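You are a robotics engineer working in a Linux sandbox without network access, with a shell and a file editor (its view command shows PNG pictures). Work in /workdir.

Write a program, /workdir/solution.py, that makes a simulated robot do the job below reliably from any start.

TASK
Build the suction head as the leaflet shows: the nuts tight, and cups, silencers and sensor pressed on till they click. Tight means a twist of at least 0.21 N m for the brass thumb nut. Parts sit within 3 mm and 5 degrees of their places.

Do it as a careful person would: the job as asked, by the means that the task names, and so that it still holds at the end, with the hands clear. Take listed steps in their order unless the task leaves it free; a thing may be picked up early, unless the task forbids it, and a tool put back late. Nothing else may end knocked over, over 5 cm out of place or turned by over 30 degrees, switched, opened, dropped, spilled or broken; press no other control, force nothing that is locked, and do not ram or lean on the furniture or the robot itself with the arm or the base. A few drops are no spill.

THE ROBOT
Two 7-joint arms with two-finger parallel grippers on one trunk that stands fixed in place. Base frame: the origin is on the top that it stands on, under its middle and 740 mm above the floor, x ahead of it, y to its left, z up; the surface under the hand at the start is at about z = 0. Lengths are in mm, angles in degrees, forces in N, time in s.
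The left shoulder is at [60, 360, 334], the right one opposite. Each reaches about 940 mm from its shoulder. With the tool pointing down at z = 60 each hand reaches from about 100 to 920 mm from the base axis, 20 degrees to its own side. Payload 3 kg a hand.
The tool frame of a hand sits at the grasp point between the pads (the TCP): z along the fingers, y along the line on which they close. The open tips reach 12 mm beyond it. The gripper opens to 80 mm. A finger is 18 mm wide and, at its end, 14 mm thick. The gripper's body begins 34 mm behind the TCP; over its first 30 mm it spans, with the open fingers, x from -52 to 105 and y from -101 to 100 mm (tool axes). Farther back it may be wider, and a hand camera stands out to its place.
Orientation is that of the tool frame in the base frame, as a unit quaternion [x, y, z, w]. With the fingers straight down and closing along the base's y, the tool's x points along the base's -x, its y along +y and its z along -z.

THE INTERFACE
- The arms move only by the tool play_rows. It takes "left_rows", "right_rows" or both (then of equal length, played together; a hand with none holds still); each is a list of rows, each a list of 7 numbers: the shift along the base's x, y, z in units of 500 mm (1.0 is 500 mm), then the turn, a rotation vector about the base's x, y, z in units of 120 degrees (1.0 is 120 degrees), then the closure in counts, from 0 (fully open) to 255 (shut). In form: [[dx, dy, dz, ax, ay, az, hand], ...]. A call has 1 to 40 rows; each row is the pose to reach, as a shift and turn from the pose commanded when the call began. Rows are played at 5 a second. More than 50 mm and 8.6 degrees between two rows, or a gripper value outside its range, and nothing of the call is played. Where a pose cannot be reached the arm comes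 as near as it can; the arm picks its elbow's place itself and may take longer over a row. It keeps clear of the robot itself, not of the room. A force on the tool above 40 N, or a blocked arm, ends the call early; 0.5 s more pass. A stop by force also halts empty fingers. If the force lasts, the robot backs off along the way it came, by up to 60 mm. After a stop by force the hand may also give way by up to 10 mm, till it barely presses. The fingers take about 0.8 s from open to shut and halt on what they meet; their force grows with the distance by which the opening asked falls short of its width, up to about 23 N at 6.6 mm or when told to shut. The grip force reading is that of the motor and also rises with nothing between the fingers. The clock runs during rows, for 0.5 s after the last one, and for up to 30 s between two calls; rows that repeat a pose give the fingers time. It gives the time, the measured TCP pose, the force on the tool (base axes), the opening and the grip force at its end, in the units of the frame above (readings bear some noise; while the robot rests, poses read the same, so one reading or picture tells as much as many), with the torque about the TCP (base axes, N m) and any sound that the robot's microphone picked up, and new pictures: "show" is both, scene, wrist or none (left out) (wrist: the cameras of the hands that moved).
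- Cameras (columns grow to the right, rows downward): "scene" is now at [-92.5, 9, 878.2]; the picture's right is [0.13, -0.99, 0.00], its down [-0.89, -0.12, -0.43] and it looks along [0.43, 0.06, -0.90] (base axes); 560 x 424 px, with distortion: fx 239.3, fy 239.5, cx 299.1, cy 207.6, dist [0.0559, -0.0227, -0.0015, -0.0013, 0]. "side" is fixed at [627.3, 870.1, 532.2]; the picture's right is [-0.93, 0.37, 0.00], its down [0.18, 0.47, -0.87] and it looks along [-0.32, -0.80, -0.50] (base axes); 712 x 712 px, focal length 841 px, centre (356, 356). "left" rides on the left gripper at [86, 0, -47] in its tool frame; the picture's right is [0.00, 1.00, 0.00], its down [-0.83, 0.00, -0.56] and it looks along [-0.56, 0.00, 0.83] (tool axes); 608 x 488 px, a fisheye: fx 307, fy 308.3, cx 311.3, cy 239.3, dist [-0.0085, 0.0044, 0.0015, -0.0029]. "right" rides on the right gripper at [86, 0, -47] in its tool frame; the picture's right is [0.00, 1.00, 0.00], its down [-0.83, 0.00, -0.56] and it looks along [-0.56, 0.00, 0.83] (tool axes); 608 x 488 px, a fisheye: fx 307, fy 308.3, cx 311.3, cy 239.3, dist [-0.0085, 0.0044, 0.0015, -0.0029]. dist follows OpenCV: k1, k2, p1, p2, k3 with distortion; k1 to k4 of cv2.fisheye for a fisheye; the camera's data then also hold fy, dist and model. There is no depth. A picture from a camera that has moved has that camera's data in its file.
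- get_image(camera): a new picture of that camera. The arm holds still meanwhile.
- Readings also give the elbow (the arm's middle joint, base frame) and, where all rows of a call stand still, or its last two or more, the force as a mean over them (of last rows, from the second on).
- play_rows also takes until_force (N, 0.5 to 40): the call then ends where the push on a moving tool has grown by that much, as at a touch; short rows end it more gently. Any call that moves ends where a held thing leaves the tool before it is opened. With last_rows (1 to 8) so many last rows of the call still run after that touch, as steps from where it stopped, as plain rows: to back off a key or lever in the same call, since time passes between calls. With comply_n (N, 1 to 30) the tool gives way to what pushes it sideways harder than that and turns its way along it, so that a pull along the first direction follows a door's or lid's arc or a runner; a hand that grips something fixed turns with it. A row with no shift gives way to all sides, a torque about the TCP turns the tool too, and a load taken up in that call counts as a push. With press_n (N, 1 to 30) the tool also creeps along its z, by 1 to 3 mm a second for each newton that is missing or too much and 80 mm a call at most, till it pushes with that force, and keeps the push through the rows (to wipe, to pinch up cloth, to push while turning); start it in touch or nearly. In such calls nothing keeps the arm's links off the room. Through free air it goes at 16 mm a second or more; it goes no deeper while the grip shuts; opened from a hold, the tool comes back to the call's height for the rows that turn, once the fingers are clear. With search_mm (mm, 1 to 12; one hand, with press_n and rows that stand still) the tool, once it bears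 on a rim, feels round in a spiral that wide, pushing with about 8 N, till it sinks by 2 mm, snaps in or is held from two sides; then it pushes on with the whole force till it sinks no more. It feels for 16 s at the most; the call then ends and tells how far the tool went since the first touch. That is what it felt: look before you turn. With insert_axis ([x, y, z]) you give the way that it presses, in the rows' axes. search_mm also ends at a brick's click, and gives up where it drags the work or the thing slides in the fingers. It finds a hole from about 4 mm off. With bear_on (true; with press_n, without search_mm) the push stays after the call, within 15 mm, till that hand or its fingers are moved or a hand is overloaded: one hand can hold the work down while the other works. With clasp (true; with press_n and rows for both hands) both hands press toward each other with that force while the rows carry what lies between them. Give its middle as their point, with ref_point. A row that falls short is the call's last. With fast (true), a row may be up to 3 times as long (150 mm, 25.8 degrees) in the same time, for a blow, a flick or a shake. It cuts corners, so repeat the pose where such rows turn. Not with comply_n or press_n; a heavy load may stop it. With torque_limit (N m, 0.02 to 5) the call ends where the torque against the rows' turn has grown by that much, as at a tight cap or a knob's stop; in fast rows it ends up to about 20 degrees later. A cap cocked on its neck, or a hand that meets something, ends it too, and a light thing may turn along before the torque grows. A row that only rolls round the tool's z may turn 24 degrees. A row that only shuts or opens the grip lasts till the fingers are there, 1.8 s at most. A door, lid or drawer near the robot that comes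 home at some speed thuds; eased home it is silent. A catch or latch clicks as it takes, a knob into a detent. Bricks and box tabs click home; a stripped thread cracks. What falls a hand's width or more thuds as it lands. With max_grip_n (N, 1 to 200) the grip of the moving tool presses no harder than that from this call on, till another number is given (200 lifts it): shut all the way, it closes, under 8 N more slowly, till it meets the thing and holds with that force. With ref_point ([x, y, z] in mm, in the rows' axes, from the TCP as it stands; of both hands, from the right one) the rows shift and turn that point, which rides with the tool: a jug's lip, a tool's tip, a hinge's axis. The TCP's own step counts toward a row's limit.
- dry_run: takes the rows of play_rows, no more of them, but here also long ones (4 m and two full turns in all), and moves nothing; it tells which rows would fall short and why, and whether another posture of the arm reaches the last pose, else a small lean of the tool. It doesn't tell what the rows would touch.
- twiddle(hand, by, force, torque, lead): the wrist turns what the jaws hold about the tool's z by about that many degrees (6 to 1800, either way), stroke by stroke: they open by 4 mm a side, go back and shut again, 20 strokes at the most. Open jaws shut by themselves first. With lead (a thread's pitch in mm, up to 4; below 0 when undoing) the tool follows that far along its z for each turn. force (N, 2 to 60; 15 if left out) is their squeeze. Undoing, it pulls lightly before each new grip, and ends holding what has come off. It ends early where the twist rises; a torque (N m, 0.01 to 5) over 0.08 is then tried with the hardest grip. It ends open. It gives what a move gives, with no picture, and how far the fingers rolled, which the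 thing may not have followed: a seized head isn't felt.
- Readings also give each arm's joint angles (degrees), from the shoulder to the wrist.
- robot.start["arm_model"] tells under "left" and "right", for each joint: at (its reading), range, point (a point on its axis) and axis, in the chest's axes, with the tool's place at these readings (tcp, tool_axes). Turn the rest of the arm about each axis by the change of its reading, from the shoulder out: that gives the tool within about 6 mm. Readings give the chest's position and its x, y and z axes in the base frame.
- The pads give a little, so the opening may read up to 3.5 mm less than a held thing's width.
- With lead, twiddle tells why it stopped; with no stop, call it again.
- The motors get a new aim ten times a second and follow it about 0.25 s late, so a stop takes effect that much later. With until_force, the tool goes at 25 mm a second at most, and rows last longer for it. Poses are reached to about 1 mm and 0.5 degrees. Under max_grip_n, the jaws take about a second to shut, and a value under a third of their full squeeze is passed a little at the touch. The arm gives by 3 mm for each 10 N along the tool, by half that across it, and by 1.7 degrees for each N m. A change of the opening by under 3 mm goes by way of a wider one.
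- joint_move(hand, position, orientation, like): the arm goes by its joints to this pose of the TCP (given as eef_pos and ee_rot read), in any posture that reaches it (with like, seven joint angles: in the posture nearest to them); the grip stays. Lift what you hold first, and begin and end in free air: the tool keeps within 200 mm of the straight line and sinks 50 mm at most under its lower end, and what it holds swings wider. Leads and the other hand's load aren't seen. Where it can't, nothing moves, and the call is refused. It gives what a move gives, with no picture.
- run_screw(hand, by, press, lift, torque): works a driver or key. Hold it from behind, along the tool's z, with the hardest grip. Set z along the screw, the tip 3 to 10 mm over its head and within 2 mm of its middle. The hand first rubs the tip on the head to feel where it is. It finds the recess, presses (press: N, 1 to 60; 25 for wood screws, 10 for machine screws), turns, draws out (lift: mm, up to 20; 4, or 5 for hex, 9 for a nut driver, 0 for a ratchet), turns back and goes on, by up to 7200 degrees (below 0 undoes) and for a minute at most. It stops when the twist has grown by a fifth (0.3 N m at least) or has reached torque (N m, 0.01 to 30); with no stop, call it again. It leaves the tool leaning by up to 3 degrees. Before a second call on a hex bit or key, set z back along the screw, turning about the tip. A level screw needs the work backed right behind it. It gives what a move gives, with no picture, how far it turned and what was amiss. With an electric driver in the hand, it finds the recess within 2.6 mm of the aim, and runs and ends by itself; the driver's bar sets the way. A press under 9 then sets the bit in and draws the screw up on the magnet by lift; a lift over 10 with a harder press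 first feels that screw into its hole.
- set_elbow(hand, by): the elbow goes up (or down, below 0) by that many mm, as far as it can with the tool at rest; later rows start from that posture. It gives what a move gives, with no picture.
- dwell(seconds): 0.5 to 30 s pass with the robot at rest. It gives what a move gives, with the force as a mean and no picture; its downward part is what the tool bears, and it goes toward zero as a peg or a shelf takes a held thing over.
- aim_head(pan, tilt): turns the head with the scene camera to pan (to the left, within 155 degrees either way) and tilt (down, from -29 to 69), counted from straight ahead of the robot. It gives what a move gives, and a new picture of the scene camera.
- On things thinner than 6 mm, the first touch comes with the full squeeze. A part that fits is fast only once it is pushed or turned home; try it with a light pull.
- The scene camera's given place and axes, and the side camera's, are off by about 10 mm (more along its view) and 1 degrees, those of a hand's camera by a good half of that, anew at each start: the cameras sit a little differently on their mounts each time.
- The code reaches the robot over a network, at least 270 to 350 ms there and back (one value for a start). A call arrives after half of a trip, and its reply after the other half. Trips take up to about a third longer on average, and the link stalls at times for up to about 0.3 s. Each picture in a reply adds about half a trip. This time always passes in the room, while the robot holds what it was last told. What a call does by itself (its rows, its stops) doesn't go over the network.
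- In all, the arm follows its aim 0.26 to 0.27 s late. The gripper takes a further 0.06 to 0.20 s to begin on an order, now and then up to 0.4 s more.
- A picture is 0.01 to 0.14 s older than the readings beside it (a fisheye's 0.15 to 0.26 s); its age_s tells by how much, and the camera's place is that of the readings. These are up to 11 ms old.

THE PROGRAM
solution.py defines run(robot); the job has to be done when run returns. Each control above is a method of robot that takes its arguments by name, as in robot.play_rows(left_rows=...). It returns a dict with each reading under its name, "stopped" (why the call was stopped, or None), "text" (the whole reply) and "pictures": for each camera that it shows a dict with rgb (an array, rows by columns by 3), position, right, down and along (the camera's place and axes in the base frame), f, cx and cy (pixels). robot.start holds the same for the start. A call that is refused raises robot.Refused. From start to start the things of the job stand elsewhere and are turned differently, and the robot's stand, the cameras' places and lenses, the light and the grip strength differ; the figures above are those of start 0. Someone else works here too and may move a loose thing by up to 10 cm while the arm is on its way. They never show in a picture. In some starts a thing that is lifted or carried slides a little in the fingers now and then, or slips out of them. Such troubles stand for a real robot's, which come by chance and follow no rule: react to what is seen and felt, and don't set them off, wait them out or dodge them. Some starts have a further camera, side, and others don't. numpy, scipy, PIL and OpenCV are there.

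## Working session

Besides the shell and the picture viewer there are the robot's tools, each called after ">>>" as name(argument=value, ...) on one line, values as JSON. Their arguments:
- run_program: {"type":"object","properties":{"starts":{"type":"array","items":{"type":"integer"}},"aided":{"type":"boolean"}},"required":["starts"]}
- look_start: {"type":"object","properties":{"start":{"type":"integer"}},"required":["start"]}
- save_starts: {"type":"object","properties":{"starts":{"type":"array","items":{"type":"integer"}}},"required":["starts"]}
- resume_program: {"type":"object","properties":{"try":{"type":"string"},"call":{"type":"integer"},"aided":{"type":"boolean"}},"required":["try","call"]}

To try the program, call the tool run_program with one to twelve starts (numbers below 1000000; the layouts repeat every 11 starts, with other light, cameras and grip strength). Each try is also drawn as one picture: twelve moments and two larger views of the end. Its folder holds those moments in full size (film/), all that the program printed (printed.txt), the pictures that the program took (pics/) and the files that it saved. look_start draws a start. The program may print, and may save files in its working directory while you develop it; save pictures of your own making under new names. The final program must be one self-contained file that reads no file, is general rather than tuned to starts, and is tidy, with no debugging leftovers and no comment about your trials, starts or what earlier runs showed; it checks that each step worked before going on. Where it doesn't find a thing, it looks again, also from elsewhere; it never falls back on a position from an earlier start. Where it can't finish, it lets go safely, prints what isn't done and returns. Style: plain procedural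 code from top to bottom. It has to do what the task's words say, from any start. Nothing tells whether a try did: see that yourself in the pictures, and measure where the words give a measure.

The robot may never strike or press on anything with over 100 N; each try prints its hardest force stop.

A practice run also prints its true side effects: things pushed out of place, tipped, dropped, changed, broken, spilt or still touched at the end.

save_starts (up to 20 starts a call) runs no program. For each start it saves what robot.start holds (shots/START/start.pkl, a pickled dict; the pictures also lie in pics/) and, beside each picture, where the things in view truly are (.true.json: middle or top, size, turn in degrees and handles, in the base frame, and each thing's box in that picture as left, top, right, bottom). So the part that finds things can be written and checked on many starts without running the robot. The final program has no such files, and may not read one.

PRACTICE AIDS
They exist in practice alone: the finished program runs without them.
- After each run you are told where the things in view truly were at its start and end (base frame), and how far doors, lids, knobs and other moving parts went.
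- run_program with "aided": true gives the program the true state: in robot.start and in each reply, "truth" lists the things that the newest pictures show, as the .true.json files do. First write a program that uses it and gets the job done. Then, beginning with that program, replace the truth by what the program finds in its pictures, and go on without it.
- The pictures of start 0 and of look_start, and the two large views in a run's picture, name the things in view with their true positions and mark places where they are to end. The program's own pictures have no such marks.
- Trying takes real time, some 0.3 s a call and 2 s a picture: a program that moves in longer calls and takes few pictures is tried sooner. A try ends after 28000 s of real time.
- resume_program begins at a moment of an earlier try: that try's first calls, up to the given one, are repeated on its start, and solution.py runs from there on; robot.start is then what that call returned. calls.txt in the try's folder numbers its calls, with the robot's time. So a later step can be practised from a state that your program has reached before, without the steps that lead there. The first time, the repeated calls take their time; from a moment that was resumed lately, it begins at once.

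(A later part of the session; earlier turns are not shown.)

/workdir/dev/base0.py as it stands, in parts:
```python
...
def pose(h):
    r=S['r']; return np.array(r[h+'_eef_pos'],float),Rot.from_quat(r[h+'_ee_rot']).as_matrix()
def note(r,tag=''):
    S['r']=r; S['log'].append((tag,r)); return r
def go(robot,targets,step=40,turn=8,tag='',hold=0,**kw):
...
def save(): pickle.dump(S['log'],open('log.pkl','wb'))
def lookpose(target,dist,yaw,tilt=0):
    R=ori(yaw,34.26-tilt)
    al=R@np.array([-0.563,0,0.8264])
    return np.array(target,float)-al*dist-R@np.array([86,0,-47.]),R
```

View /workdir/v/a.png

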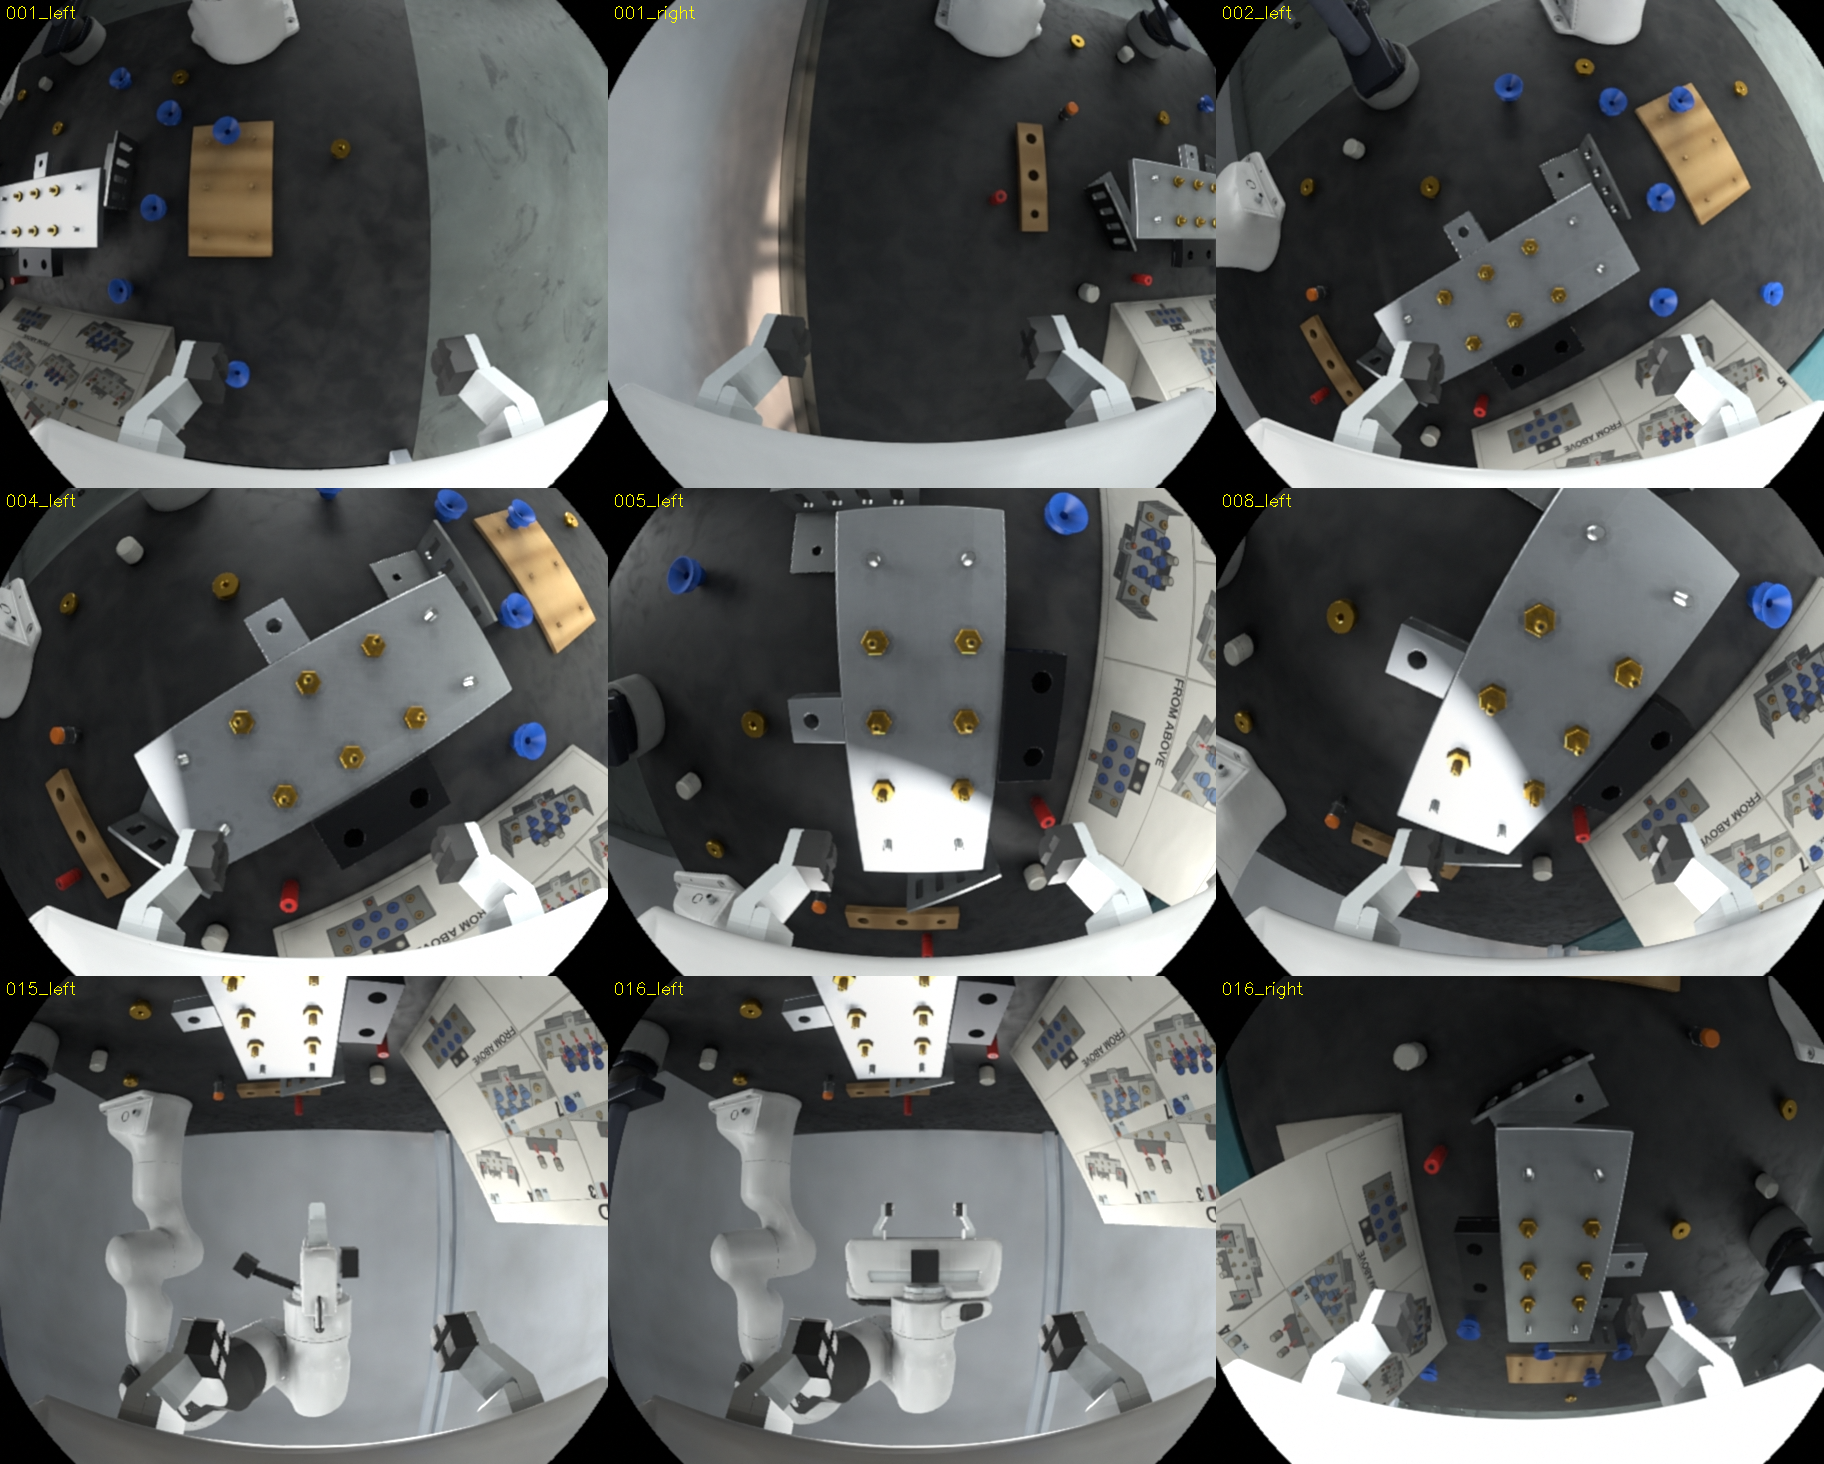

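```bash
cd /workdir && python3 -c "
import pickle,numpy as np
from scipy.spatial.transform import Rotation as Rot
np.set_printoptions(suppress=True,precision=4,linewidth=200)
L=pickle.load(open('runs/002_start0/log.pkl','rb'))
L+=[(str(s),pickle.load(open(f'shots/{s}/start.pkl','rb'))) for s in range(1,6)]
for tag,r in L:
    for h in ('left','right'):
        if h in r['pictures']:
            p=r['pictures'][h]; R=Rot.from_quat(r[h+'_ee_rot']).as_matrix()
            print(tag,h,(R.T@(p['position']-r[h+'_eef_pos'])).round(2),R.T@p['right'],R.T@p['along'],p['age_s'],p['f'],p['cx'],p['cy'],p['dist'])
"
python3 -c "
import cv2,numpy as np
d='/workdir/runs/002_start0/pics/'
a=cv2.imread(d+'015_left.png')[210:450,210:420]; b=cv2.imread(d+'016_left.png')[210:450,210:420]
c=cv2.imread(d+'001_right.png')[290:410,130:235];e=cv2.imread(d+'015_left.png')[310:430,150:255]
cv2.imwrite('/workdir/v/a.png',np.vstack([cv2.resize(np.hstack([a,b]),None,fx=3,fy=3,interpolation=cv2.INTER_CUBIC),cv2.resize(np.hstack([c,e]),None,fx=6,fy=6,interpolation=cv2.INTER_CUBIC)]))
"
```

```text
start left [ 87.   -0.1 -48.1] [-0.0001  1.      0.0002] [-0.563  -0.0002  0.8264] 0.237 307.0 311.3 239.3 [-0.0085  0.0044  0.0015 -0.0029]
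start right [ 86.   -0.5 -47.5] [0.0001 1.     0.0003] [-0.563  -0.0002  0.8264] 0.228 307.0 311.3 239.3 [-0.0085  0.0044  0.0015 -0.0029]
s1 left [ 87.02  -0.38 -47.15] [-0.0009  1.      0.0001] [-0.5642 -0.0006  0.8257] 0.23 307.0 311.3 239.3 [-0.0085  0.0044  0.0015 -0.0029]
s1 right [ 85.77  -0.24 -47.12] [-0.0008  1.      0.001 ] [-0.5623 -0.0013  0.8269] 0.256 307.0 311.3 239.3 [-0.0085  0.0044  0.0015 -0.0029]
s2 left [ 86.88  -0.52 -47.68] [-0.0005  1.     -0.0007] [-0.5629  0.0003  0.8265] 0.238 307.0 311.3 239.3 [-0.0085  0.0044  0.0015 -0.0029]
c left [ 87.2   -0.44 -47.56] [0.0005 1.     0.001 ] [-0.5648 -0.0006  0.8253] 0.242 307.0 311.3 239.3 [-0.0085  0.0044  0.0015 -0.0029]
c left [ 85.9   -0.99 -47.97] [-0.0008  1.     -0.0008] [-0.562   0.0003  0.8271] 0.236 307.0 311.3 239.3 [-0.0085  0.0044  0.0015 -0.0029]
c left [ 85.4   -0.67 -48.  ] [-0.0009  1.     -0.0015] [-0.562   0.0008  0.8272] 0.229 307.0 311.3 239.3 [-0.0085  0.0044  0.0015 -0.0029]
c left [ 86.2   -1.14 -48.22] [ 0.0009  1.0001 -0.0005] [-0.5632  0.0009  0.8262] 0.243 307.0 311.3 239.3 [-0.0085  0.0044  0.0015 -0.0029]
c left [ 86.66  -0.24 -47.85] [-0.0002  1.     -0.0007] [-0.5635  0.0005  0.8261] 0.237 307.0 311.3 239.3 [-0.0085  0.0044  0.0015 -0.0029]
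c left [ 87.     0.33 -47.86] [-0.0007  1.      0.0018] [-0.5633 -0.0019  0.8263] 0.231 307.0 311.3 239.3 [-0.0085  0.0044  0.0015 -0.0029]
l left [ 85.67  -1.15 -48.37] [-0.0002  1.     -0.0016] [-0.5619  0.0013  0.8272] 0.225 307.0 311.3 239.3 [-0.0085  0.0044  0.0015 -0.0029]
g left [ 85.16  -0.93 -47.73] [-0.0001  1.     -0.0007] [-0.5625  0.0005  0.8268] 0.216 307.0 311.3 239.3 [-0.0085  0.0044  0.0015 -0.0029]
g right [ 85.89  -0.24 -47.56] [-0.001   1.      0.0017] [-0.5623 -0.002   0.827 ] 0.241 307.0 311.3 239.3 [-0.0085  0.0044  0.0015 -0.0029]
g left [ 85.03  -1.29 -47.7 ] [-0.0007  1.      0.0017] [-0.563  -0.0018  0.8264] 0.213 307.0 311.3 239.3 [-0.0085  0.0044  0.0015 -0.0029]
g right [ 86.4    0.14 -47.3 ] [-0.0015  1.      0.0001] [-0.5621 -0.001   0.8271] 0.238 307.0 311.3 239.3 [-0.0085  0.0044  0.0015 -0.0029]
1 left [ 85.4  -0.4 -47.9] [-0.0006  1.      0.0002] [-0.5618 -0.0005  0.8272] 0.24 307.0 311.3 239.3 [-0.0085  0.0044  0.0015 -0.0029]
1 right [ 86.7  -0.2 -46.6] [-0.0007  1.      0.0003] [-0.5618 -0.0005  0.8273] 0.2 307.0 311.3 239.3 [-0.0085  0.0044  0.0015 -0.0029]
2 left [ 85.8  -1.  -47.9] [-0.0018  1.      0.0001] [-0.5628 -0.001   0.8266] 0.196 307.0 311.3 239.3 [-0.0085  0.0044  0.0015 -0.0029]
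2 right [ 85.2  -0.2 -47.4] [-0.0018  1.      0.    ] [-0.5634 -0.001   0.8262] 0.211 307.0 311.3 239.3 [-0.0085  0.0044  0.0015 -0.0029]
3 left [ 85.6   0.9 -48.3] [0.0008 1.     0.0002] [-0.5625  0.0002  0.8268] 0.176 307.0 311.3 239.3 [-0.0085  0.0044  0.0015 -0.0029]
3 right [ 86.    0.3 -47.2] [0.0002 1.     0.0001] [-0.5627  0.      0.8267] 0.248 307.0 311.3 239.3 [-0.0085  0.0044  0.0015 -0.0029]
4 left [ 85.3  -0.9 -48.4] [-0.0005  1.     -0.0015] [-0.5612  0.001   0.8277] 0.199 307.0 311.3 239.3 [-0.0085  0.0044  0.0015 -0.0029]
4 right [ 85.3   0.1 -47.3] [-0.0004  1.     -0.0014] [-0.5612  0.001   0.8276] 0.182 307.0 311.3 239.3 [-0.0085  0.0044  0.0015 -0.0029]
5 left [ 85.    0.  -48.2] [-0.0001  1.      0.0002] [-0.5604 -0.0002  0.8282] 0.188 307.0 311.3 239.3 [-0.0085  0.0044  0.0015 -0.0029]
5 right [ 85.6   0.4 -47.5] [0.0002 1.     0.0002] [-0.5601 -0.0001  0.8284] 0.167 307.0 311.3 239.3 [-0.0085  0.0044  0.0015 -0.0029]
```

View /workdir/v/a.png

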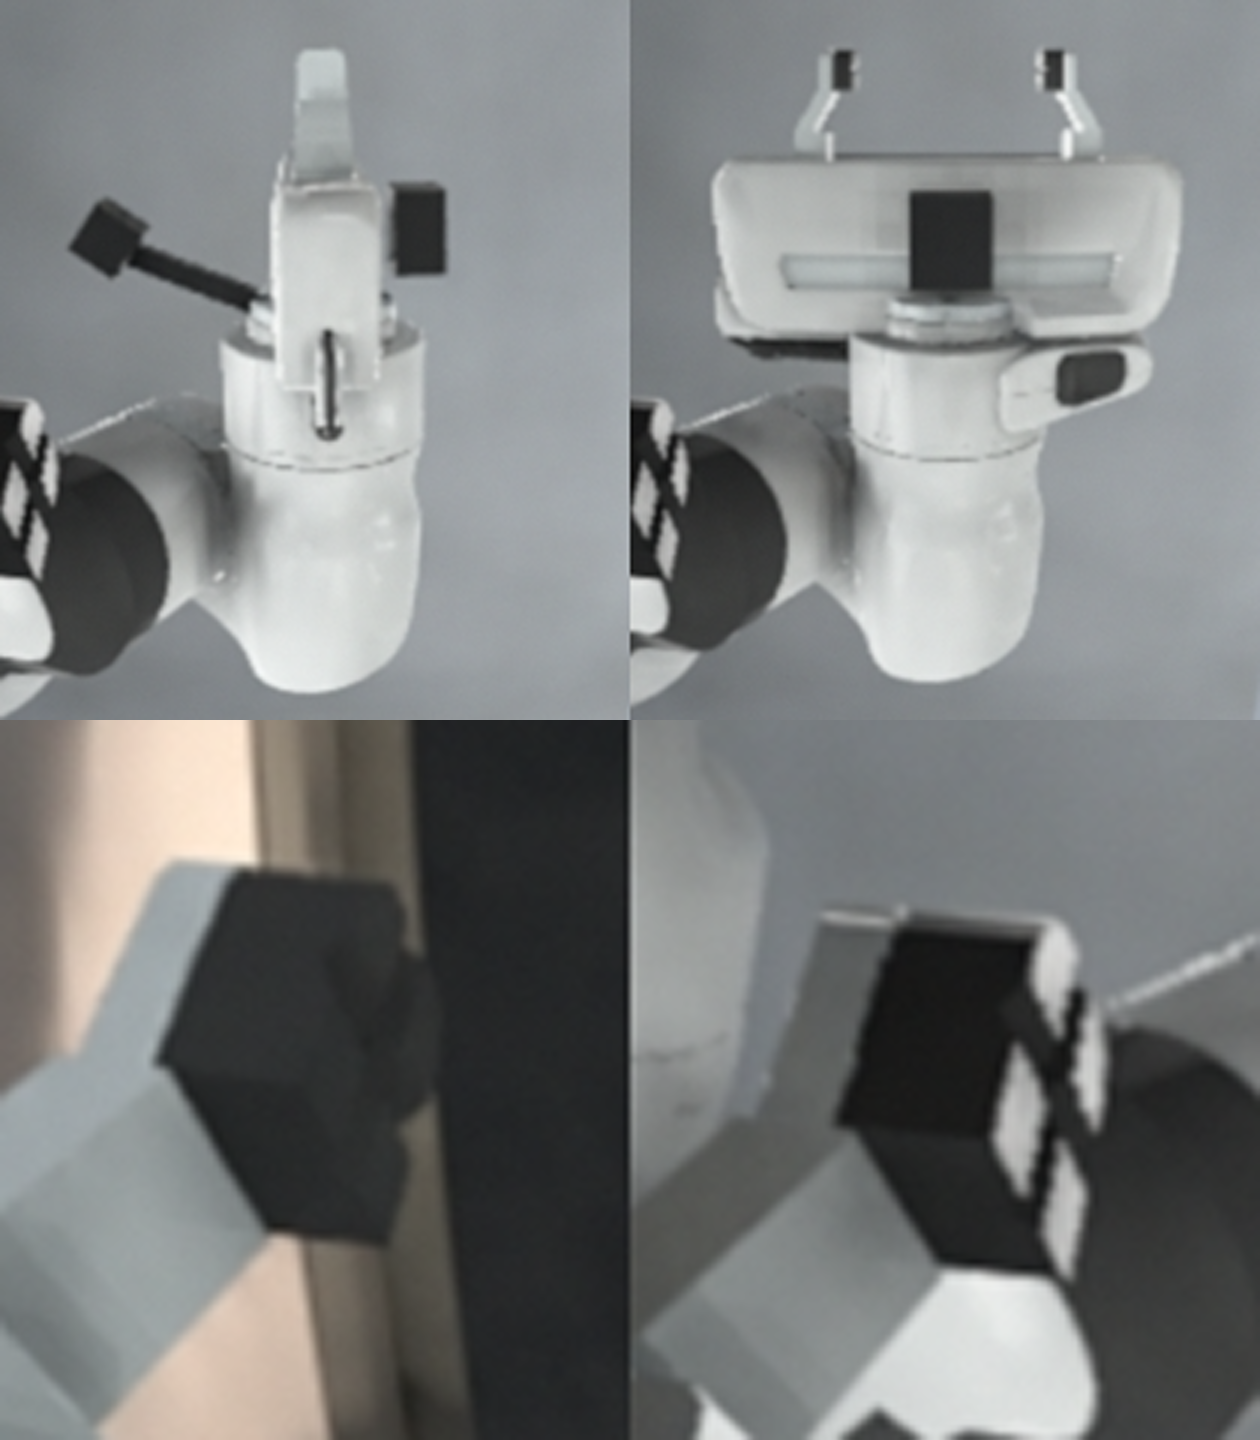

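```bash
cd /workdir && cat > dev/cam.py <<'EOF'
import numpy as np, cv2, pickle
from scipy.spatial.transform import Rotation as Rot
from scipy.optimize import least_squares
np.set_printoptions(suppress=True,precision=3,linewidth=200)
def rz(a): return Rot.from_euler('z',a,degrees=True).as_matrix()
def rv(v): return Rot.from_rotvec(v,degrees=True).as_matrix()
def campose(p,c=np.zeros(6)):
    R=np.array([p['right'],p['down'],p['along']]).T
    u,_,vt=np.linalg.svd(R);R=u@vt
    return np.array(p['position'])+R@c[:3],R@rv(c[3:6])
def proj(p,pose,X):
    o,R=pose; Y=(np.asarray(X,float)-o)@R
    r=np.hypot(Y[...,0],Y[...,1])+1e-9; th=np.arctan2(r,Y[...,2]); k=p['dist']; t2=th*th
    d=th*(1+t2*(k[0]+t2*(k[1]+t2*(k[2]+t2*k[3]))))/r
    return np.stack([p['cx']+p['f']*d*Y[...,0],p['cy']+p['fy']*d*Y[...,1]],-1)
def rays(p,pose,uv):
    uv=np.asarray(uv,float);x=(uv[...,0]-p['cx'])/p['f'];y=(uv[...,1]-p['cy'])/p['fy'];d=np.hypot(x,y)+1e-9;th=d.copy();k=p['dist']
    for _ in range(5):
        t2=th*th; th=d/(1+t2*(k[0]+t2*(k[1]+t2*(k[2]+t2*k[3]))))
    s=np.sin(th)/d
    return np.stack([x*s,y*s,np.cos(th)],-1)@pose[1].T
def onplane(p,pose,uv,z):
    d=rays(p,pose,uv);return pose[0]+d*((z-pose[0][2])/d[...,2])[...,None]
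def ortho(p,pose,o,ax,ay,xr,yr,res):
    xs=np.arange(xr[0],xr[1],res);ys=np.arange(yr[0],yr[1],res)
    X=np.array(o)+xs[None,:,None]*np.array(ax)+ys[:,None,None]*np.array(ay)
    uv=proj(p,pose,X).astype(np.float32)
    return cv2.remap(p['rgb'],uv[...,0],uv[...,1],cv2.INTER_CUBIC)
def grid(im,xr,yr,res,step=10):
    im=im.copy()
    for x in range(int(np.ceil(xr[0]/step))*step,int(xr[1]),step):
        u=int(round((x-xr[0])/res)); im[::4,u:u+1]=(0,255,0); cv2.putText(im,str(x),(u+1,10),0,0.35,(255,255,0),1)
    for y in range(int(np.ceil(yr[0]/step))*step,int(yr[1]),step):
        u=int(round((y-yr[0])/res)); im[u:u+1,::4]=(0,255,0); cv2.putText(im,str(y),(0,u-1),0,0.35,(255,255,0),1)
    return im
def show(im,name='a'): cv2.imwrite(f'/workdir/v/{name}.png',np.ascontiguousarray(im[...,::-1]) if im.ndim==3 else im)
EOF
cat > dev/m1.py <<'EOF'
from cam import *
L=pickle.load(open('/workdir/runs/002_start0/log.pkl','rb'))
P=[r['pictures']['left'] for t,r in L if t in('s2','c','l','s1')]
def blobs(p):
    f=p['rgb'].astype(float); y=(np.minimum(f[...,0],f[...,1]*1.3)-f[...,2])/(f[...,0]+20)
    m=(y>0.35).astype(np.uint8); m=cv2.morphologyEx(m,cv2.MORPH_CLOSE,np.ones((3,3)))
    n,l,st,c=cv2.connectedComponentsWithStats(m)
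    return c[1:][(st[1:,4]>30)&(st[1:,4]<2000)]
for p in P[1:3]: print(onplane(p,campose(p),blobs(p),60))
def nip(x):
    return np.array([[a*x[4]/2,b*x[5],0] for a in(-1,1) for b in(-1,0,1)])@rz(x[3]).T+x[:3]
x=np.array([375,-8,60,3,56,52.,0,0,0,0,0,0])
B=[blobs(p) for p in P]
def res(x):
    o=[]
    for p,b in zip(P,B):
        uv=proj(p,campose(p,x[6:]),nip(x)); j=np.linalg.norm(uv[:,None]-b[None],axis=2).argmin(1); o.append((uv-b[j]).ravel())
    return np.concatenate(o+[x[6:9]/10,x[9:]])
s=least_squares(res,x,loss='soft_l1'); print(s.x,np.median(abs(s.fun))); x=s.x
np.save('x1.npy',x)
p=P[3];R=rz(x[3])
im=ortho(p,campose(p,x[6:]),x[:3]-[0,0,7],R[:,1],R[:,0],(-150,150),(-110,110),0.2)
show(grid((255*(im/255.)**0.6).astype(np.uint8),(-150,150),(-110,110),0.2))
EOF
cd dev && python3 m1.py
```

```text
[[ 178.718  232.613   60.   ]
 [ 294.813  449.881   60.   ]
 [ 221.698   -4.449   60.   ]
 [ 118.003 -161.389   60.   ]
 [ 338.835   61.175   60.   ]
 [ 339.319    4.037   60.   ]
 [ 247.895 -228.171   60.   ]
 [ 401.528   61.848   60.   ]
 [ 339.777  -52.884   60.   ]
 [ 401.948    4.836   60.   ]
 [ 337.518 -254.228   60.   ]
 [ 402.578  -51.919   60.   ]]
[[ 306.847  403.918   60.   ]
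 [ 237.531  -14.462   60.   ]
 [ 141.743 -159.82    60.   ]
 [ 339.547   58.789   60.   ]
 [ 339.765    2.602   60.   ]
 [ 401.614   59.589   60.   ]
 [ 340.36   -53.983   60.   ]
 [ 254.374 -225.207   60.   ]
 [ 402.312    3.194   60.   ]
 [ 402.791  -53.394   60.   ]]
[364.279  -0.218  64.898   0.363  63.267  57.186  -4.726   0.277  -8.622   0.995  -0.407  -0.031] 0.4648928233421543
```

View /workdir/v/a.png

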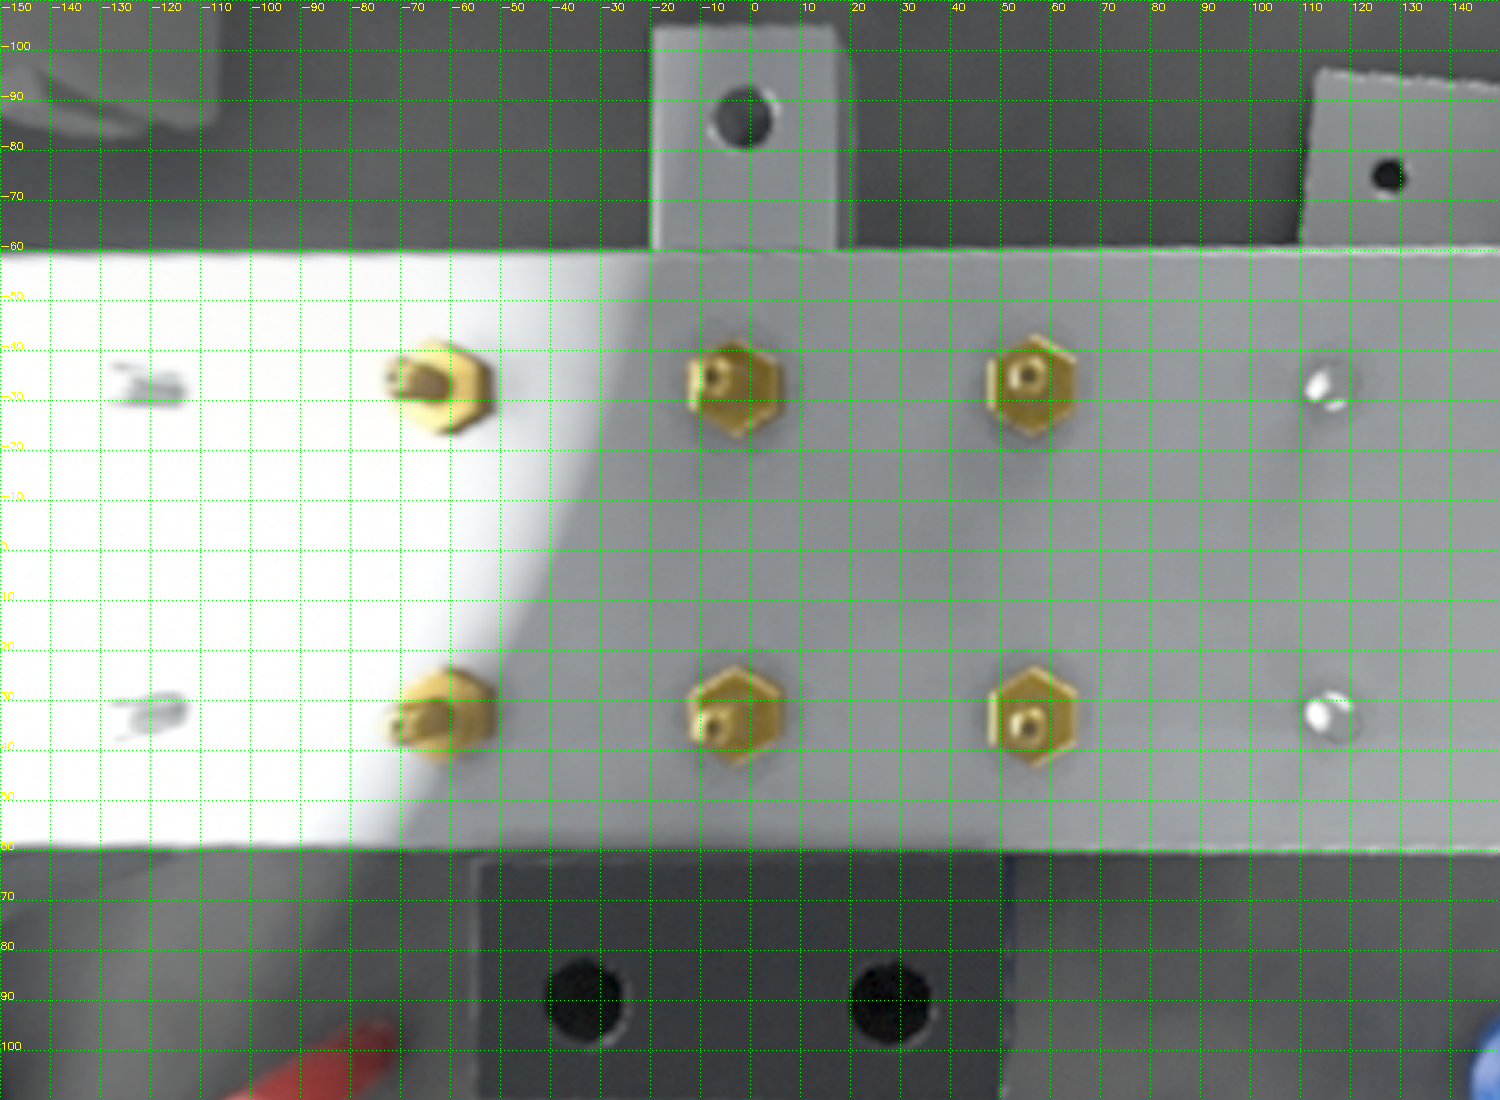

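```bash
cd /workdir && cat dev/base0.py > solution.py; sed -n '/^def rv/,/^def ortho/p' dev/cam.py | head -n -1 >> solution.py; cat >> solution.py <<'EOF'
def blobs(p):
    f=p['rgb'].astype(float); y=(np.minimum(f[...,0],f[...,1]*1.3)-f[...,2])/(f[...,0]+20)
    m=(y>0.3).astype(np.uint8); m=cv2.morphologyEx(m,cv2.MORPH_CLOSE,np.ones((3,3)))
    n,l,st,c=cv2.connectedComponentsWithStats(m)
    return c[1:][(st[1:,4]>20)&(st[1:,4]<800)]
NIP=np.array([[a*32,b*58.] for a in(-1,1) for b in(-1,0,1)])
def findman(pics):
    best=(0,None)
    for p in pics:
        b=blobs(p)
        if len(b)<4: continue
        Q=onplane(p,campose(p),b,65)[:,:2]
        for a in Q:
            for c in Q:
                d=c-a
                if abs(np.linalg.norm(d)-116)>10 or d[1]<0: continue
                ey=d/np.linalg.norm(d);ex=np.array([ey[1],-ey[0]]);o=(a+c)/2+32*ex
                e=np.linalg.norm((o+NIP@np.array([ex,ey]))[:,None]-Q[None],axis=2).min(1)
                s=np.sum(np.maximum(0,1-e/12))
                if s>best[0]: best=(s,o,np.degrees(np.arctan2(ex[1],ex[0])))
    return best
def run(robot):
    note(robot.start,'start')
    try:
        home={'left':lookpose((380,330,0),450,0),'right':lookpose((380,-330,0),450,0)}
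        r=go(robot,home,tag='s1',hold=2,show='wrist')
        s,o,yaw=findman([r['pictures']['left'],r['pictures']['right']]); print('manifold',s,o,yaw)
        away={'left':lookpose((380,560,0),400,40),'right':lookpose((380,-560,0),400,-40)}
        go(robot,away,tag='s2',hold=2,show='wrist')
        for h,g in(('left',1),('right',-1)):
            for yw,tilt,dist in [(30,15,260),(-30,0,260),(-90,25,260),(-150,10,260)]:
                go(robot,{h:lookpose((o[0]-20,o[1],60),dist,g*yw,tilt)},tag='c',hold=2,show='wrist')
            go(robot,{h:lookpose((330,g*330,0),330,-60*g,0)},tag='s3',hold=2,show='wrist')
            go(robot,{h:away[h]},tag='x')
    finally: save()
EOF
```

```text
(no output)
```

>>> run_program(starts=[1,2,3,4,5,6,7,8,9,10,11], aided=true)

```text
start 1: the program ran to its end; ended at 49 s after 14 calls; force stops 0; side effects: none; picture: runs/003_start1/film.png
truly, at the start (base frame, mm): slotted side plate middle [503.0, 379.0, 31.0], turned -17.0 degrees; slotted side plate middle [213.0, 125.0, 31.0], turned 147.0 degrees; ejector cartridge middle [265.0, -214.0, 21.0], turned -95.0 degrees; ejector cartridge middle [268.0, -2.0, 21.0], turned 46.0 degrees; suction cup middle [510.0, 506.0, 17.0], turned -77.0 degrees; suction cup middle [559.0, 620.0, 17.0], turned -112.0 degrees; suction cup middle [84.0, 572.0, 17.0], turned -162.0 degrees; suction cup middle [171.0, 233.0, 17.0], turned 31.0 degrees; suction cup middle [200.0, 320.0, 17.0], turned -45.0 degrees; suction cup middle [334.0, 733.0, 17.0], turned 172.0 degrees; brass thumb nut middle [313.0, 411.0, 8.0], turned -80.0 degrees; brass thumb nut middle [177.0, 440.0, 8.0], turned -147.0 degrees; brass thumb nut middle [172.0, 19.0, 8.0], turned 5.0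 degrees; brass thumb nut middle [420.0, 21.0, 8.0], turned 35.0 degrees; silencer middle [152.0, -160.0, 17.0], turned 6.0 degrees; silencer middle [179.0, -28.0, 17.0], turned -166.0 degrees
truly, at the end (base frame, mm): slotted side plate middle [503.0, 379.0, 31.0], turned -17.0 degrees; slotted side plate middle [213.0, 125.0, 31.0], turned 147.0 degrees; ejector cartridge middle [265.0, -214.0, 21.0], turned -95.0 degrees; ejector cartridge middle [268.0, -2.0, 21.0], turned 46.0 degrees; suction cup middle [510.0, 506.0, 17.0], turned -77.0 degrees; suction cup middle [559.0, 620.0, 17.0], turned -112.0 degrees; suction cup middle [84.0, 572.0, 17.0], turned -162.0 degrees; suction cup middle [171.0, 233.0, 17.0], turned 31.0 degrees; suction cup middle [200.0, 320.0, 17.0], turned -45.0 degrees; suction cup middle [334.0, 733.0, 17.0], turned 172.0 degrees; brass thumb nut middle [313.0, 411.0, 8.0], turned -80.0 degrees; brass thumb nut middle [177.0, 440.0, 8.0], turned -147.0 degrees; brass thumb nut middle [172.0, 19.0, 8.0], turned 5.0 degrees; brass thumb nut middle [420.0, 21.0, 8.0], turned 35.0 degrees; silencer middle [152.0, -160.0, 17.0], turned 6.0 degrees; silencer middle [179.0, -28.0, 17.0], turned -166.0 degrees
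 80.3 None
manifold 4.697664913119069 [359.30923506 200.13475272] -0.1578234029394127
s2 left t 6.1 real 9.0 pos [412.5 585.4 313.6] err [-1.65 -3.26  0.88] [ 0.05  0.43 -0.04] q [-38.2, 0.8, 4.1, 118.4, 3.0, 95.2, 5.3] F [0.4, -0.2, 0.0] open 80.3 None
s2 right t 6.1 real 9.0 pos [ 416.4 -586.4  311.4] err [ 2.25  2.26 -1.32] [ 0.16  0.47 -0.12] q [-9.0, 1.8, -25.3, 117.6, 3.8, 95.3, 4.8] F [0.9, -0.6, 1.2] open 80.3 None
c left t 9.9 real 7.7 pos [337.8 202.2 238.5] err [-0.1   2.88  0.11] [-0.2   0.    0.02] q [-12.7, -31.1, 34.9, 157.1, 33.9, 67.8, 27.9] F [-0.1, 0.3, 0.7] open 80.3 None
c left t 12.9 real 5.6 pos [378.5 177.1 233.6] err [ 0.57 -0.74  0.87] [-0.28  0.13 -0.1 ] q [-10.3, -2.6, 39.9, 134.4, 1.3, 81.7, -1.6] F [0.6, -0.6, 0.4] open 80.3 None
c left t 16.1 real 7.1 pos [339.5 232.8 235. ] err [ 0.19  0.08 -0.39] [-0.02 -0.17  0.15] q [5.5, -36.5, 25.4, 165.6, 8.0, 52.5, -69.1] F [0.7, 0.5, 0.9] open 80.3 None
c left t 19.1 real 6.4 pos [327.2 193.7 238. ] err [-0.05  0.53  0.15] [-0.01  0.22  0.14] q [19.2, -42.7, 26.2, 173.5, -8.4, 38.0, -103.3] F [0.5, -0.4, -0.5] open 80.3 None
s3 left t 22.9 real 8.0 pos [352.2 290.9 241.9] err [-0.09 -0.48 -0.83] [-0.01 -0.1  -0.18] q [-19.4, -26.2, 44.2, 152.6, -4.6, 73.1, -40.2] F [0.3, -0.6, 0.2] open 80.3 None
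x left t 26.5 real 3.0 pos [414.4 588.1 314.6] err [ 0.25 -0.56  1.88] [0.16 0.24 0.09] q [-52.5, 1.2, 18.3, 117.8, 2.8, 95.3, 5.5] F [-0.5, 0.4, 0.5] open 80.3 None
c right t 31.8 real 8.3 pos [337.4 201.7 243.7] err [-0.5   0.75  5.31] [ 0.06 -0.1   0.02] q [37.7, 20.4, 23.6, 107.7, 13.8, 54.2, 81.7] F [-0.2, 0.0, 0.8] open 80.3 None
c right t 34.8 real 6.0 pos [376.8 223.  228.3] err [-1.13  0.57 -4.43] [ 0.18 -0.23  0.3 ] q [42.1, 53.5, 27.1, 55.4, -3.2, 103.7, 34.4] F [0.2, 0.8, 0.2] open 80.3 None
c right t 38.0 real 5.1 pos [340.7 166.6 234.4] err [ 1.39 -0.95 -0.99] [-0.23  0.25  0.06] q [29.8, 22.9, 37.0, 106.1, -19.0, 65.6, -15.0] F [-0.9, 0.7, -0.1] open 80.3 None
c right t 41.2 real 5.6 pos [326.5 208.4 238.4] err [-0.75  1.3   0.55] [ 0.2   0.05 -0.09] q [36.8, 27.4, 39.5, 101.8, -43.6, 70.0, -55.4] F [0.2, 0.5, -0.8] open 80.3 None
s3 right t 45.2 real 6.0 pos [ 351.8 -290.3  245.2] err [-0.49  1.08  2.47] [ 0.09 -0.23  0.15] q [7.5, -20.3, 17.5, 152.1, -14.7, 75.5, -30.3] F [0.1, 0.1, -0.5] open 80.3 None
x right t 48.8 real 3.3 pos [ 415.4 -591.1  307.7] err [ 1.25 -2.44 -5.02] [ 0.46  0.01 -0.28] q [-23.9, 2.1, -11.0, 117.7, 3.7, 94.7, 4.3] F [0.5, 0.1, -0.2] open 80.3 None

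start 2: the program ran to its end; ended at 48 s after 14 calls; force stops 0; side effects: none; picture: runs/003_start2/film.png
truly, at the start (base frame, mm): slotted side plate middle [176.0, 184.0, 31.0], turned -84.0 degrees; slotted side plate middle [332.0, -122.0, 31.0], turned -76.0 degrees; ejector cartridge middle [188.0, -113.0, 21.0], turned 20.0 degrees; ejector cartridge middle [270.0, -338.0, 21.0], turned -120.0 degrees; suction cup middle [523.0, 440.0, 17.0], turned -155.0 degrees; suction cup middle [292.0, 563.0, 17.0], turned 39.0 degrees; suction cup middle [461.0, 475.0, 17.0], turned 98.0 degrees; suction cup middle [184.0, 337.0, 15.0], turned -80.0 degrees; suction cup middle [40.0, 229.0, 17.0], turned -59.0 degrees; suction cup middle [348.0, 417.0, 25.0], turned 142.0 degrees; brass thumb nut middle [133.0, 33.0, 8.0], turned 15.0 degrees; brass thumb nut middle [118.0, 87.0, 8.0], turned 159.0 degrees; brass thumb nut middle [278.0, -438.0, 8.0], turned 52.0 degrees; brass thumb nut middle [357.0, -390.0, 8.0], turned -105.0 degrees; silencer middle [44.0, -200.0, 17.0], turned -119.0 degrees; silencer middle [446.0, -234.0, 17.0], turned 111.0 degrees
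truly, at the end (base frame, mm): slotted side plate middle [176.0, 184.0, 31.0], turned -84.0 degrees; slotted side plate middle [332.0, -122.0, 31.0], turned -76.0 degrees; ejector cartridge middle [188.0, -113.0, 21.0], turned 20.0 degrees; ejector cartridge middle [270.0, -338.0, 21.0], turned -120.0 degrees; suction cup middle [523.0, 440.0, 17.0], turned -155.0 degrees; suction cup middle [292.0, 563.0, 17.0], turned 39.0 degrees; suction cup middle [461.0, 475.0, 17.0], turned 98.0 degrees; suction cup middle [184.0, 337.0, 15.0], turned -80.0 degrees; suction cup middle [40.0, 229.0, 17.0], turned -59.0 degrees; suction cup middle [348.0, 417.0, 25.0], turned 142.0 degrees; brass thumb nut middle [133.0, 33.0, 8.0], turned 15.0 degrees; brass thumb nut middle [118.0, 87.0, 8.0], turned 159.0 degrees; brass thumb nut middle [278.0, -438.0, 8.0], turned 52.0 degrees; brass thumb nut middle [357.0, -390.0, 8.0], turned -105.0 degrees; silencer middle [44.0, -200.0, 17.0], turned -119.0 degrees; silencer middle [446.0, -234.0, 17.0], turned 111.0 degrees
, 0.3] open 80.0 None
manifold 5.775085050840883 [309.6775699   41.52687945] 0.2531725835203223
s2 left t 5.1 real 10.4 pos [415.2 587.9 310.3] err [ 1.05 -0.76 -2.42] [ 0.18 -0.14  0.12] q [-13.9, 1.4, -20.6, 118.2, 3.6, 94.5, 4.7] F [0.7, -0.2, -0.2] open 80.0 None
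s2 right t 5.1 real 10.4 pos [ 412.9 -589.6  313.7] err [-1.25 -0.94  0.98] [ 0.03  0.02 -0.02] q [-12.2, 1.2, -22.5, 118.0, 3.4, 95.2, 4.4] F [-0.4, 0.2, -0.1] open 80.0 None
c left t 9.6 real 9.1 pos [287.4  40.6 239.6] err [-0.87 -0.11  1.21] [-0.15  0.25 -0.01] q [20.9, -18.3, 26.9, 150.5, 33.4, 55.8, 54.8] F [-0.4, 0.1, -0.1] open 80.0 None
c left t 12.6 real 7.5 pos [328.8  19.6 233.4] err [0.5  0.37 0.67] [-0.19 -0.12 -0.05] q [21.7, 8.2, 26.3, 122.7, 6.9, 82.4, 15.9] F [0.1, 0.5, 0.0] open 80.0 None
c left t 15.8 real 7.1 pos [289.1  74.2 235.3] err [-0.58  0.09 -0.09] [-0.1   0.08  0.01] q [28.9, -21.4, 25.0, 153.6, 4.2, 53.4, -40.9] F [0.7, -0.6, -0.4] open 80.0 None
c left t 18.7 real 4.5 pos [277.1  34.1 237.9] err [-0.52 -0.47  0.05] [-0.29  0.05 -0.07] q [35.2, -20.0, 29.5, 154.0, -20.0, 46.4, -72.7] F [0.2, 0.2, -0.1] open 80.0 None
s3 left t 22.6 real 7.6 pos [354.3 292.1 242.2] err [ 2.01  0.72 -0.53] [0.4  0.12 0.29] q [7.5, -19.1, 17.1, 151.6, -15.2, 75.5, -29.8] F [-0.1, -1.4, 0.0] open 80.0 None
x left t 26.1 real 2.9 pos [413.7 587.8 312.4] err [-0.45 -0.86 -0.32] [ 0.06 -0.11 -0.24] q [-23.3, 1.0, -11.1, 118.3, 3.2, 94.7, 4.6] F [0.9, 0.3, 0.7] open 80.0 None
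c right t 30.8 real 7.5 pos [290.4  41.7 236.9] err [ 2.13 -0.64 -1.49] [0.14 0.13 0.11] q [24.1, -6.0, 30.4, 139.8, 29.1, 51.2, 64.6] F [0.9, 0.0, 1.0] open 80.0 None
c right t 33.8 real 4.1 pos [327.7  63.7 233.9] err [-0.6  -0.12  1.17] [-0.17  0.01 -0.22] q [25.0, 19.8, 30.3, 108.8, 4.8, 85.1, 25.1] F [0.1, 0.5, -0.2] open 80.0 None
c right t 37.0 real 4.7 pos [290.1   8.9 235.3] err [ 0.42 -0.05 -0.09] [0.34 0.03 0.32] q [24.8, -9.1, 34.6, 141.3, 0.6, 53.8, -31.9] F [0.2, -0.4, 0.7] open 80.0 None
c right t 40.0 real 5.0 pos [277.4  48.1 237.1] err [-0.22 -0.39 -0.75] [-0.06  0.14  0.11] q [29.5, -5.4, 39.3, 139.2, -26.3, 52.0, -63.8] F [0.0, 0.0, 0.1] open 80.0 None
s3 right t 43.8 real 5.8 pos [ 351.8 -290.4  242.7] err [-0.49  0.98 -0.03] [-0.05  0.03 -0.27] q [6.1, -19.8, 18.8, 151.9, -14.3, 75.4, -30.3] F [0.9, 1.3, 0.8] open 80.0 None
x right t 47.4 real 2.6 pos [ 415.  -589.5  313.8] err [ 0.85 -0.84  1.08] [-0.    0.14  0.12] q [-25.0, 1.4, -9.5, 117.5, 3.1, 95.3, 4.7] F [0.2, -0.1, 0.1] open 80.0 None

start 3: the program ran to its end; ended at 50 s after 14 calls; force stops 0; side effects: none; picture: runs/003_start3/film.png
truly, at the start (base frame, mm): slotted side plate middle [172.0, 25.0, 31.0], turned -3.0 degrees; slotted side plate middle [467.0, -173.0, 31.0], turned -24.0 degrees; ejector cartridge middle [251.0, -232.0, 21.0], turned 3.0 degrees; ejector cartridge middle [495.0, -329.0, 21.0], turned 132.0 degrees; suction cup middle [217.0, 250.0, 17.0], turned 30.0 degrees; suction cup middle [413.0, 219.0, 17.0], turned 139.0 degrees; suction cup middle [476.0, 140.0, 17.0], turned 50.0 degrees; suction cup middle [482.0, 387.0, 17.0], turned -34.0 degrees; suction cup middle [91.0, 224.0, 17.0], turned -178.0 degrees; suction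 cup middle [306.0, 233.0, 17.0], turned -24.0 degrees; brass thumb nut middle [527.0, 320.0, 8.0], turned -108.0 degrees; brass thumb nut middle [163.0, 440.0, 8.0], turned -12.0 degrees; brass thumb nut middle [214.0, -90.0, 8.0], turned -123.0 degrees; brass thumb nut middle [134.0, -206.0, 8.0], turned 102.0 degrees; silencer middle [254.0, -171.0, 17.0], turned -43.0 degrees; silencer middle [492.0, -400.0, 17.0], turned -90.0 degrees
truly, at the end (base frame, mm): slotted side plate middle [172.0, 25.0, 31.0], turned -3.0 degrees; slotted side plate middle [467.0, -173.0, 31.0], turned -24.0 degrees; ejector cartridge middle [251.0, -232.0, 21.0], turned 3.0 degrees; ejector cartridge middle [495.0, -329.0, 21.0], turned 132.0 degrees; suction cup middle [217.0, 250.0, 17.0], turned 30.0 degrees; suction cup middle [413.0, 219.0, 17.0], turned 139.0 degrees; suction cup middle [476.0, 140.0, 17.0], turned 50.0 degrees; suction cup middle [482.0, 387.0, 17.0], turned -34.0 degrees; suction cup middle [91.0, 224.0, 17.0], turned -178.0 degrees; suction cup middle [306.0, 233.0, 17.0], turned -24.0 degrees; brass thumb nut middle [527.0, 320.0, 8.0], turned -108.0 degrees; brass thumb nut middle [163.0, 440.0, 8.0], turned -12.0 degrees; brass thumb nut middle [214.0, -90.0, 8.0], turned -123.0 degrees; brass thumb nut middle [134.0, -206.0, 8.0], turned 102.0 degrees; silencer middle [254.0, -171.0, 17.0], turned -43.0 degrees; silencer middle [492.0, -400.0, 17.0], turned -90.0 degrees
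0.5, 0.1] open 79.6 None
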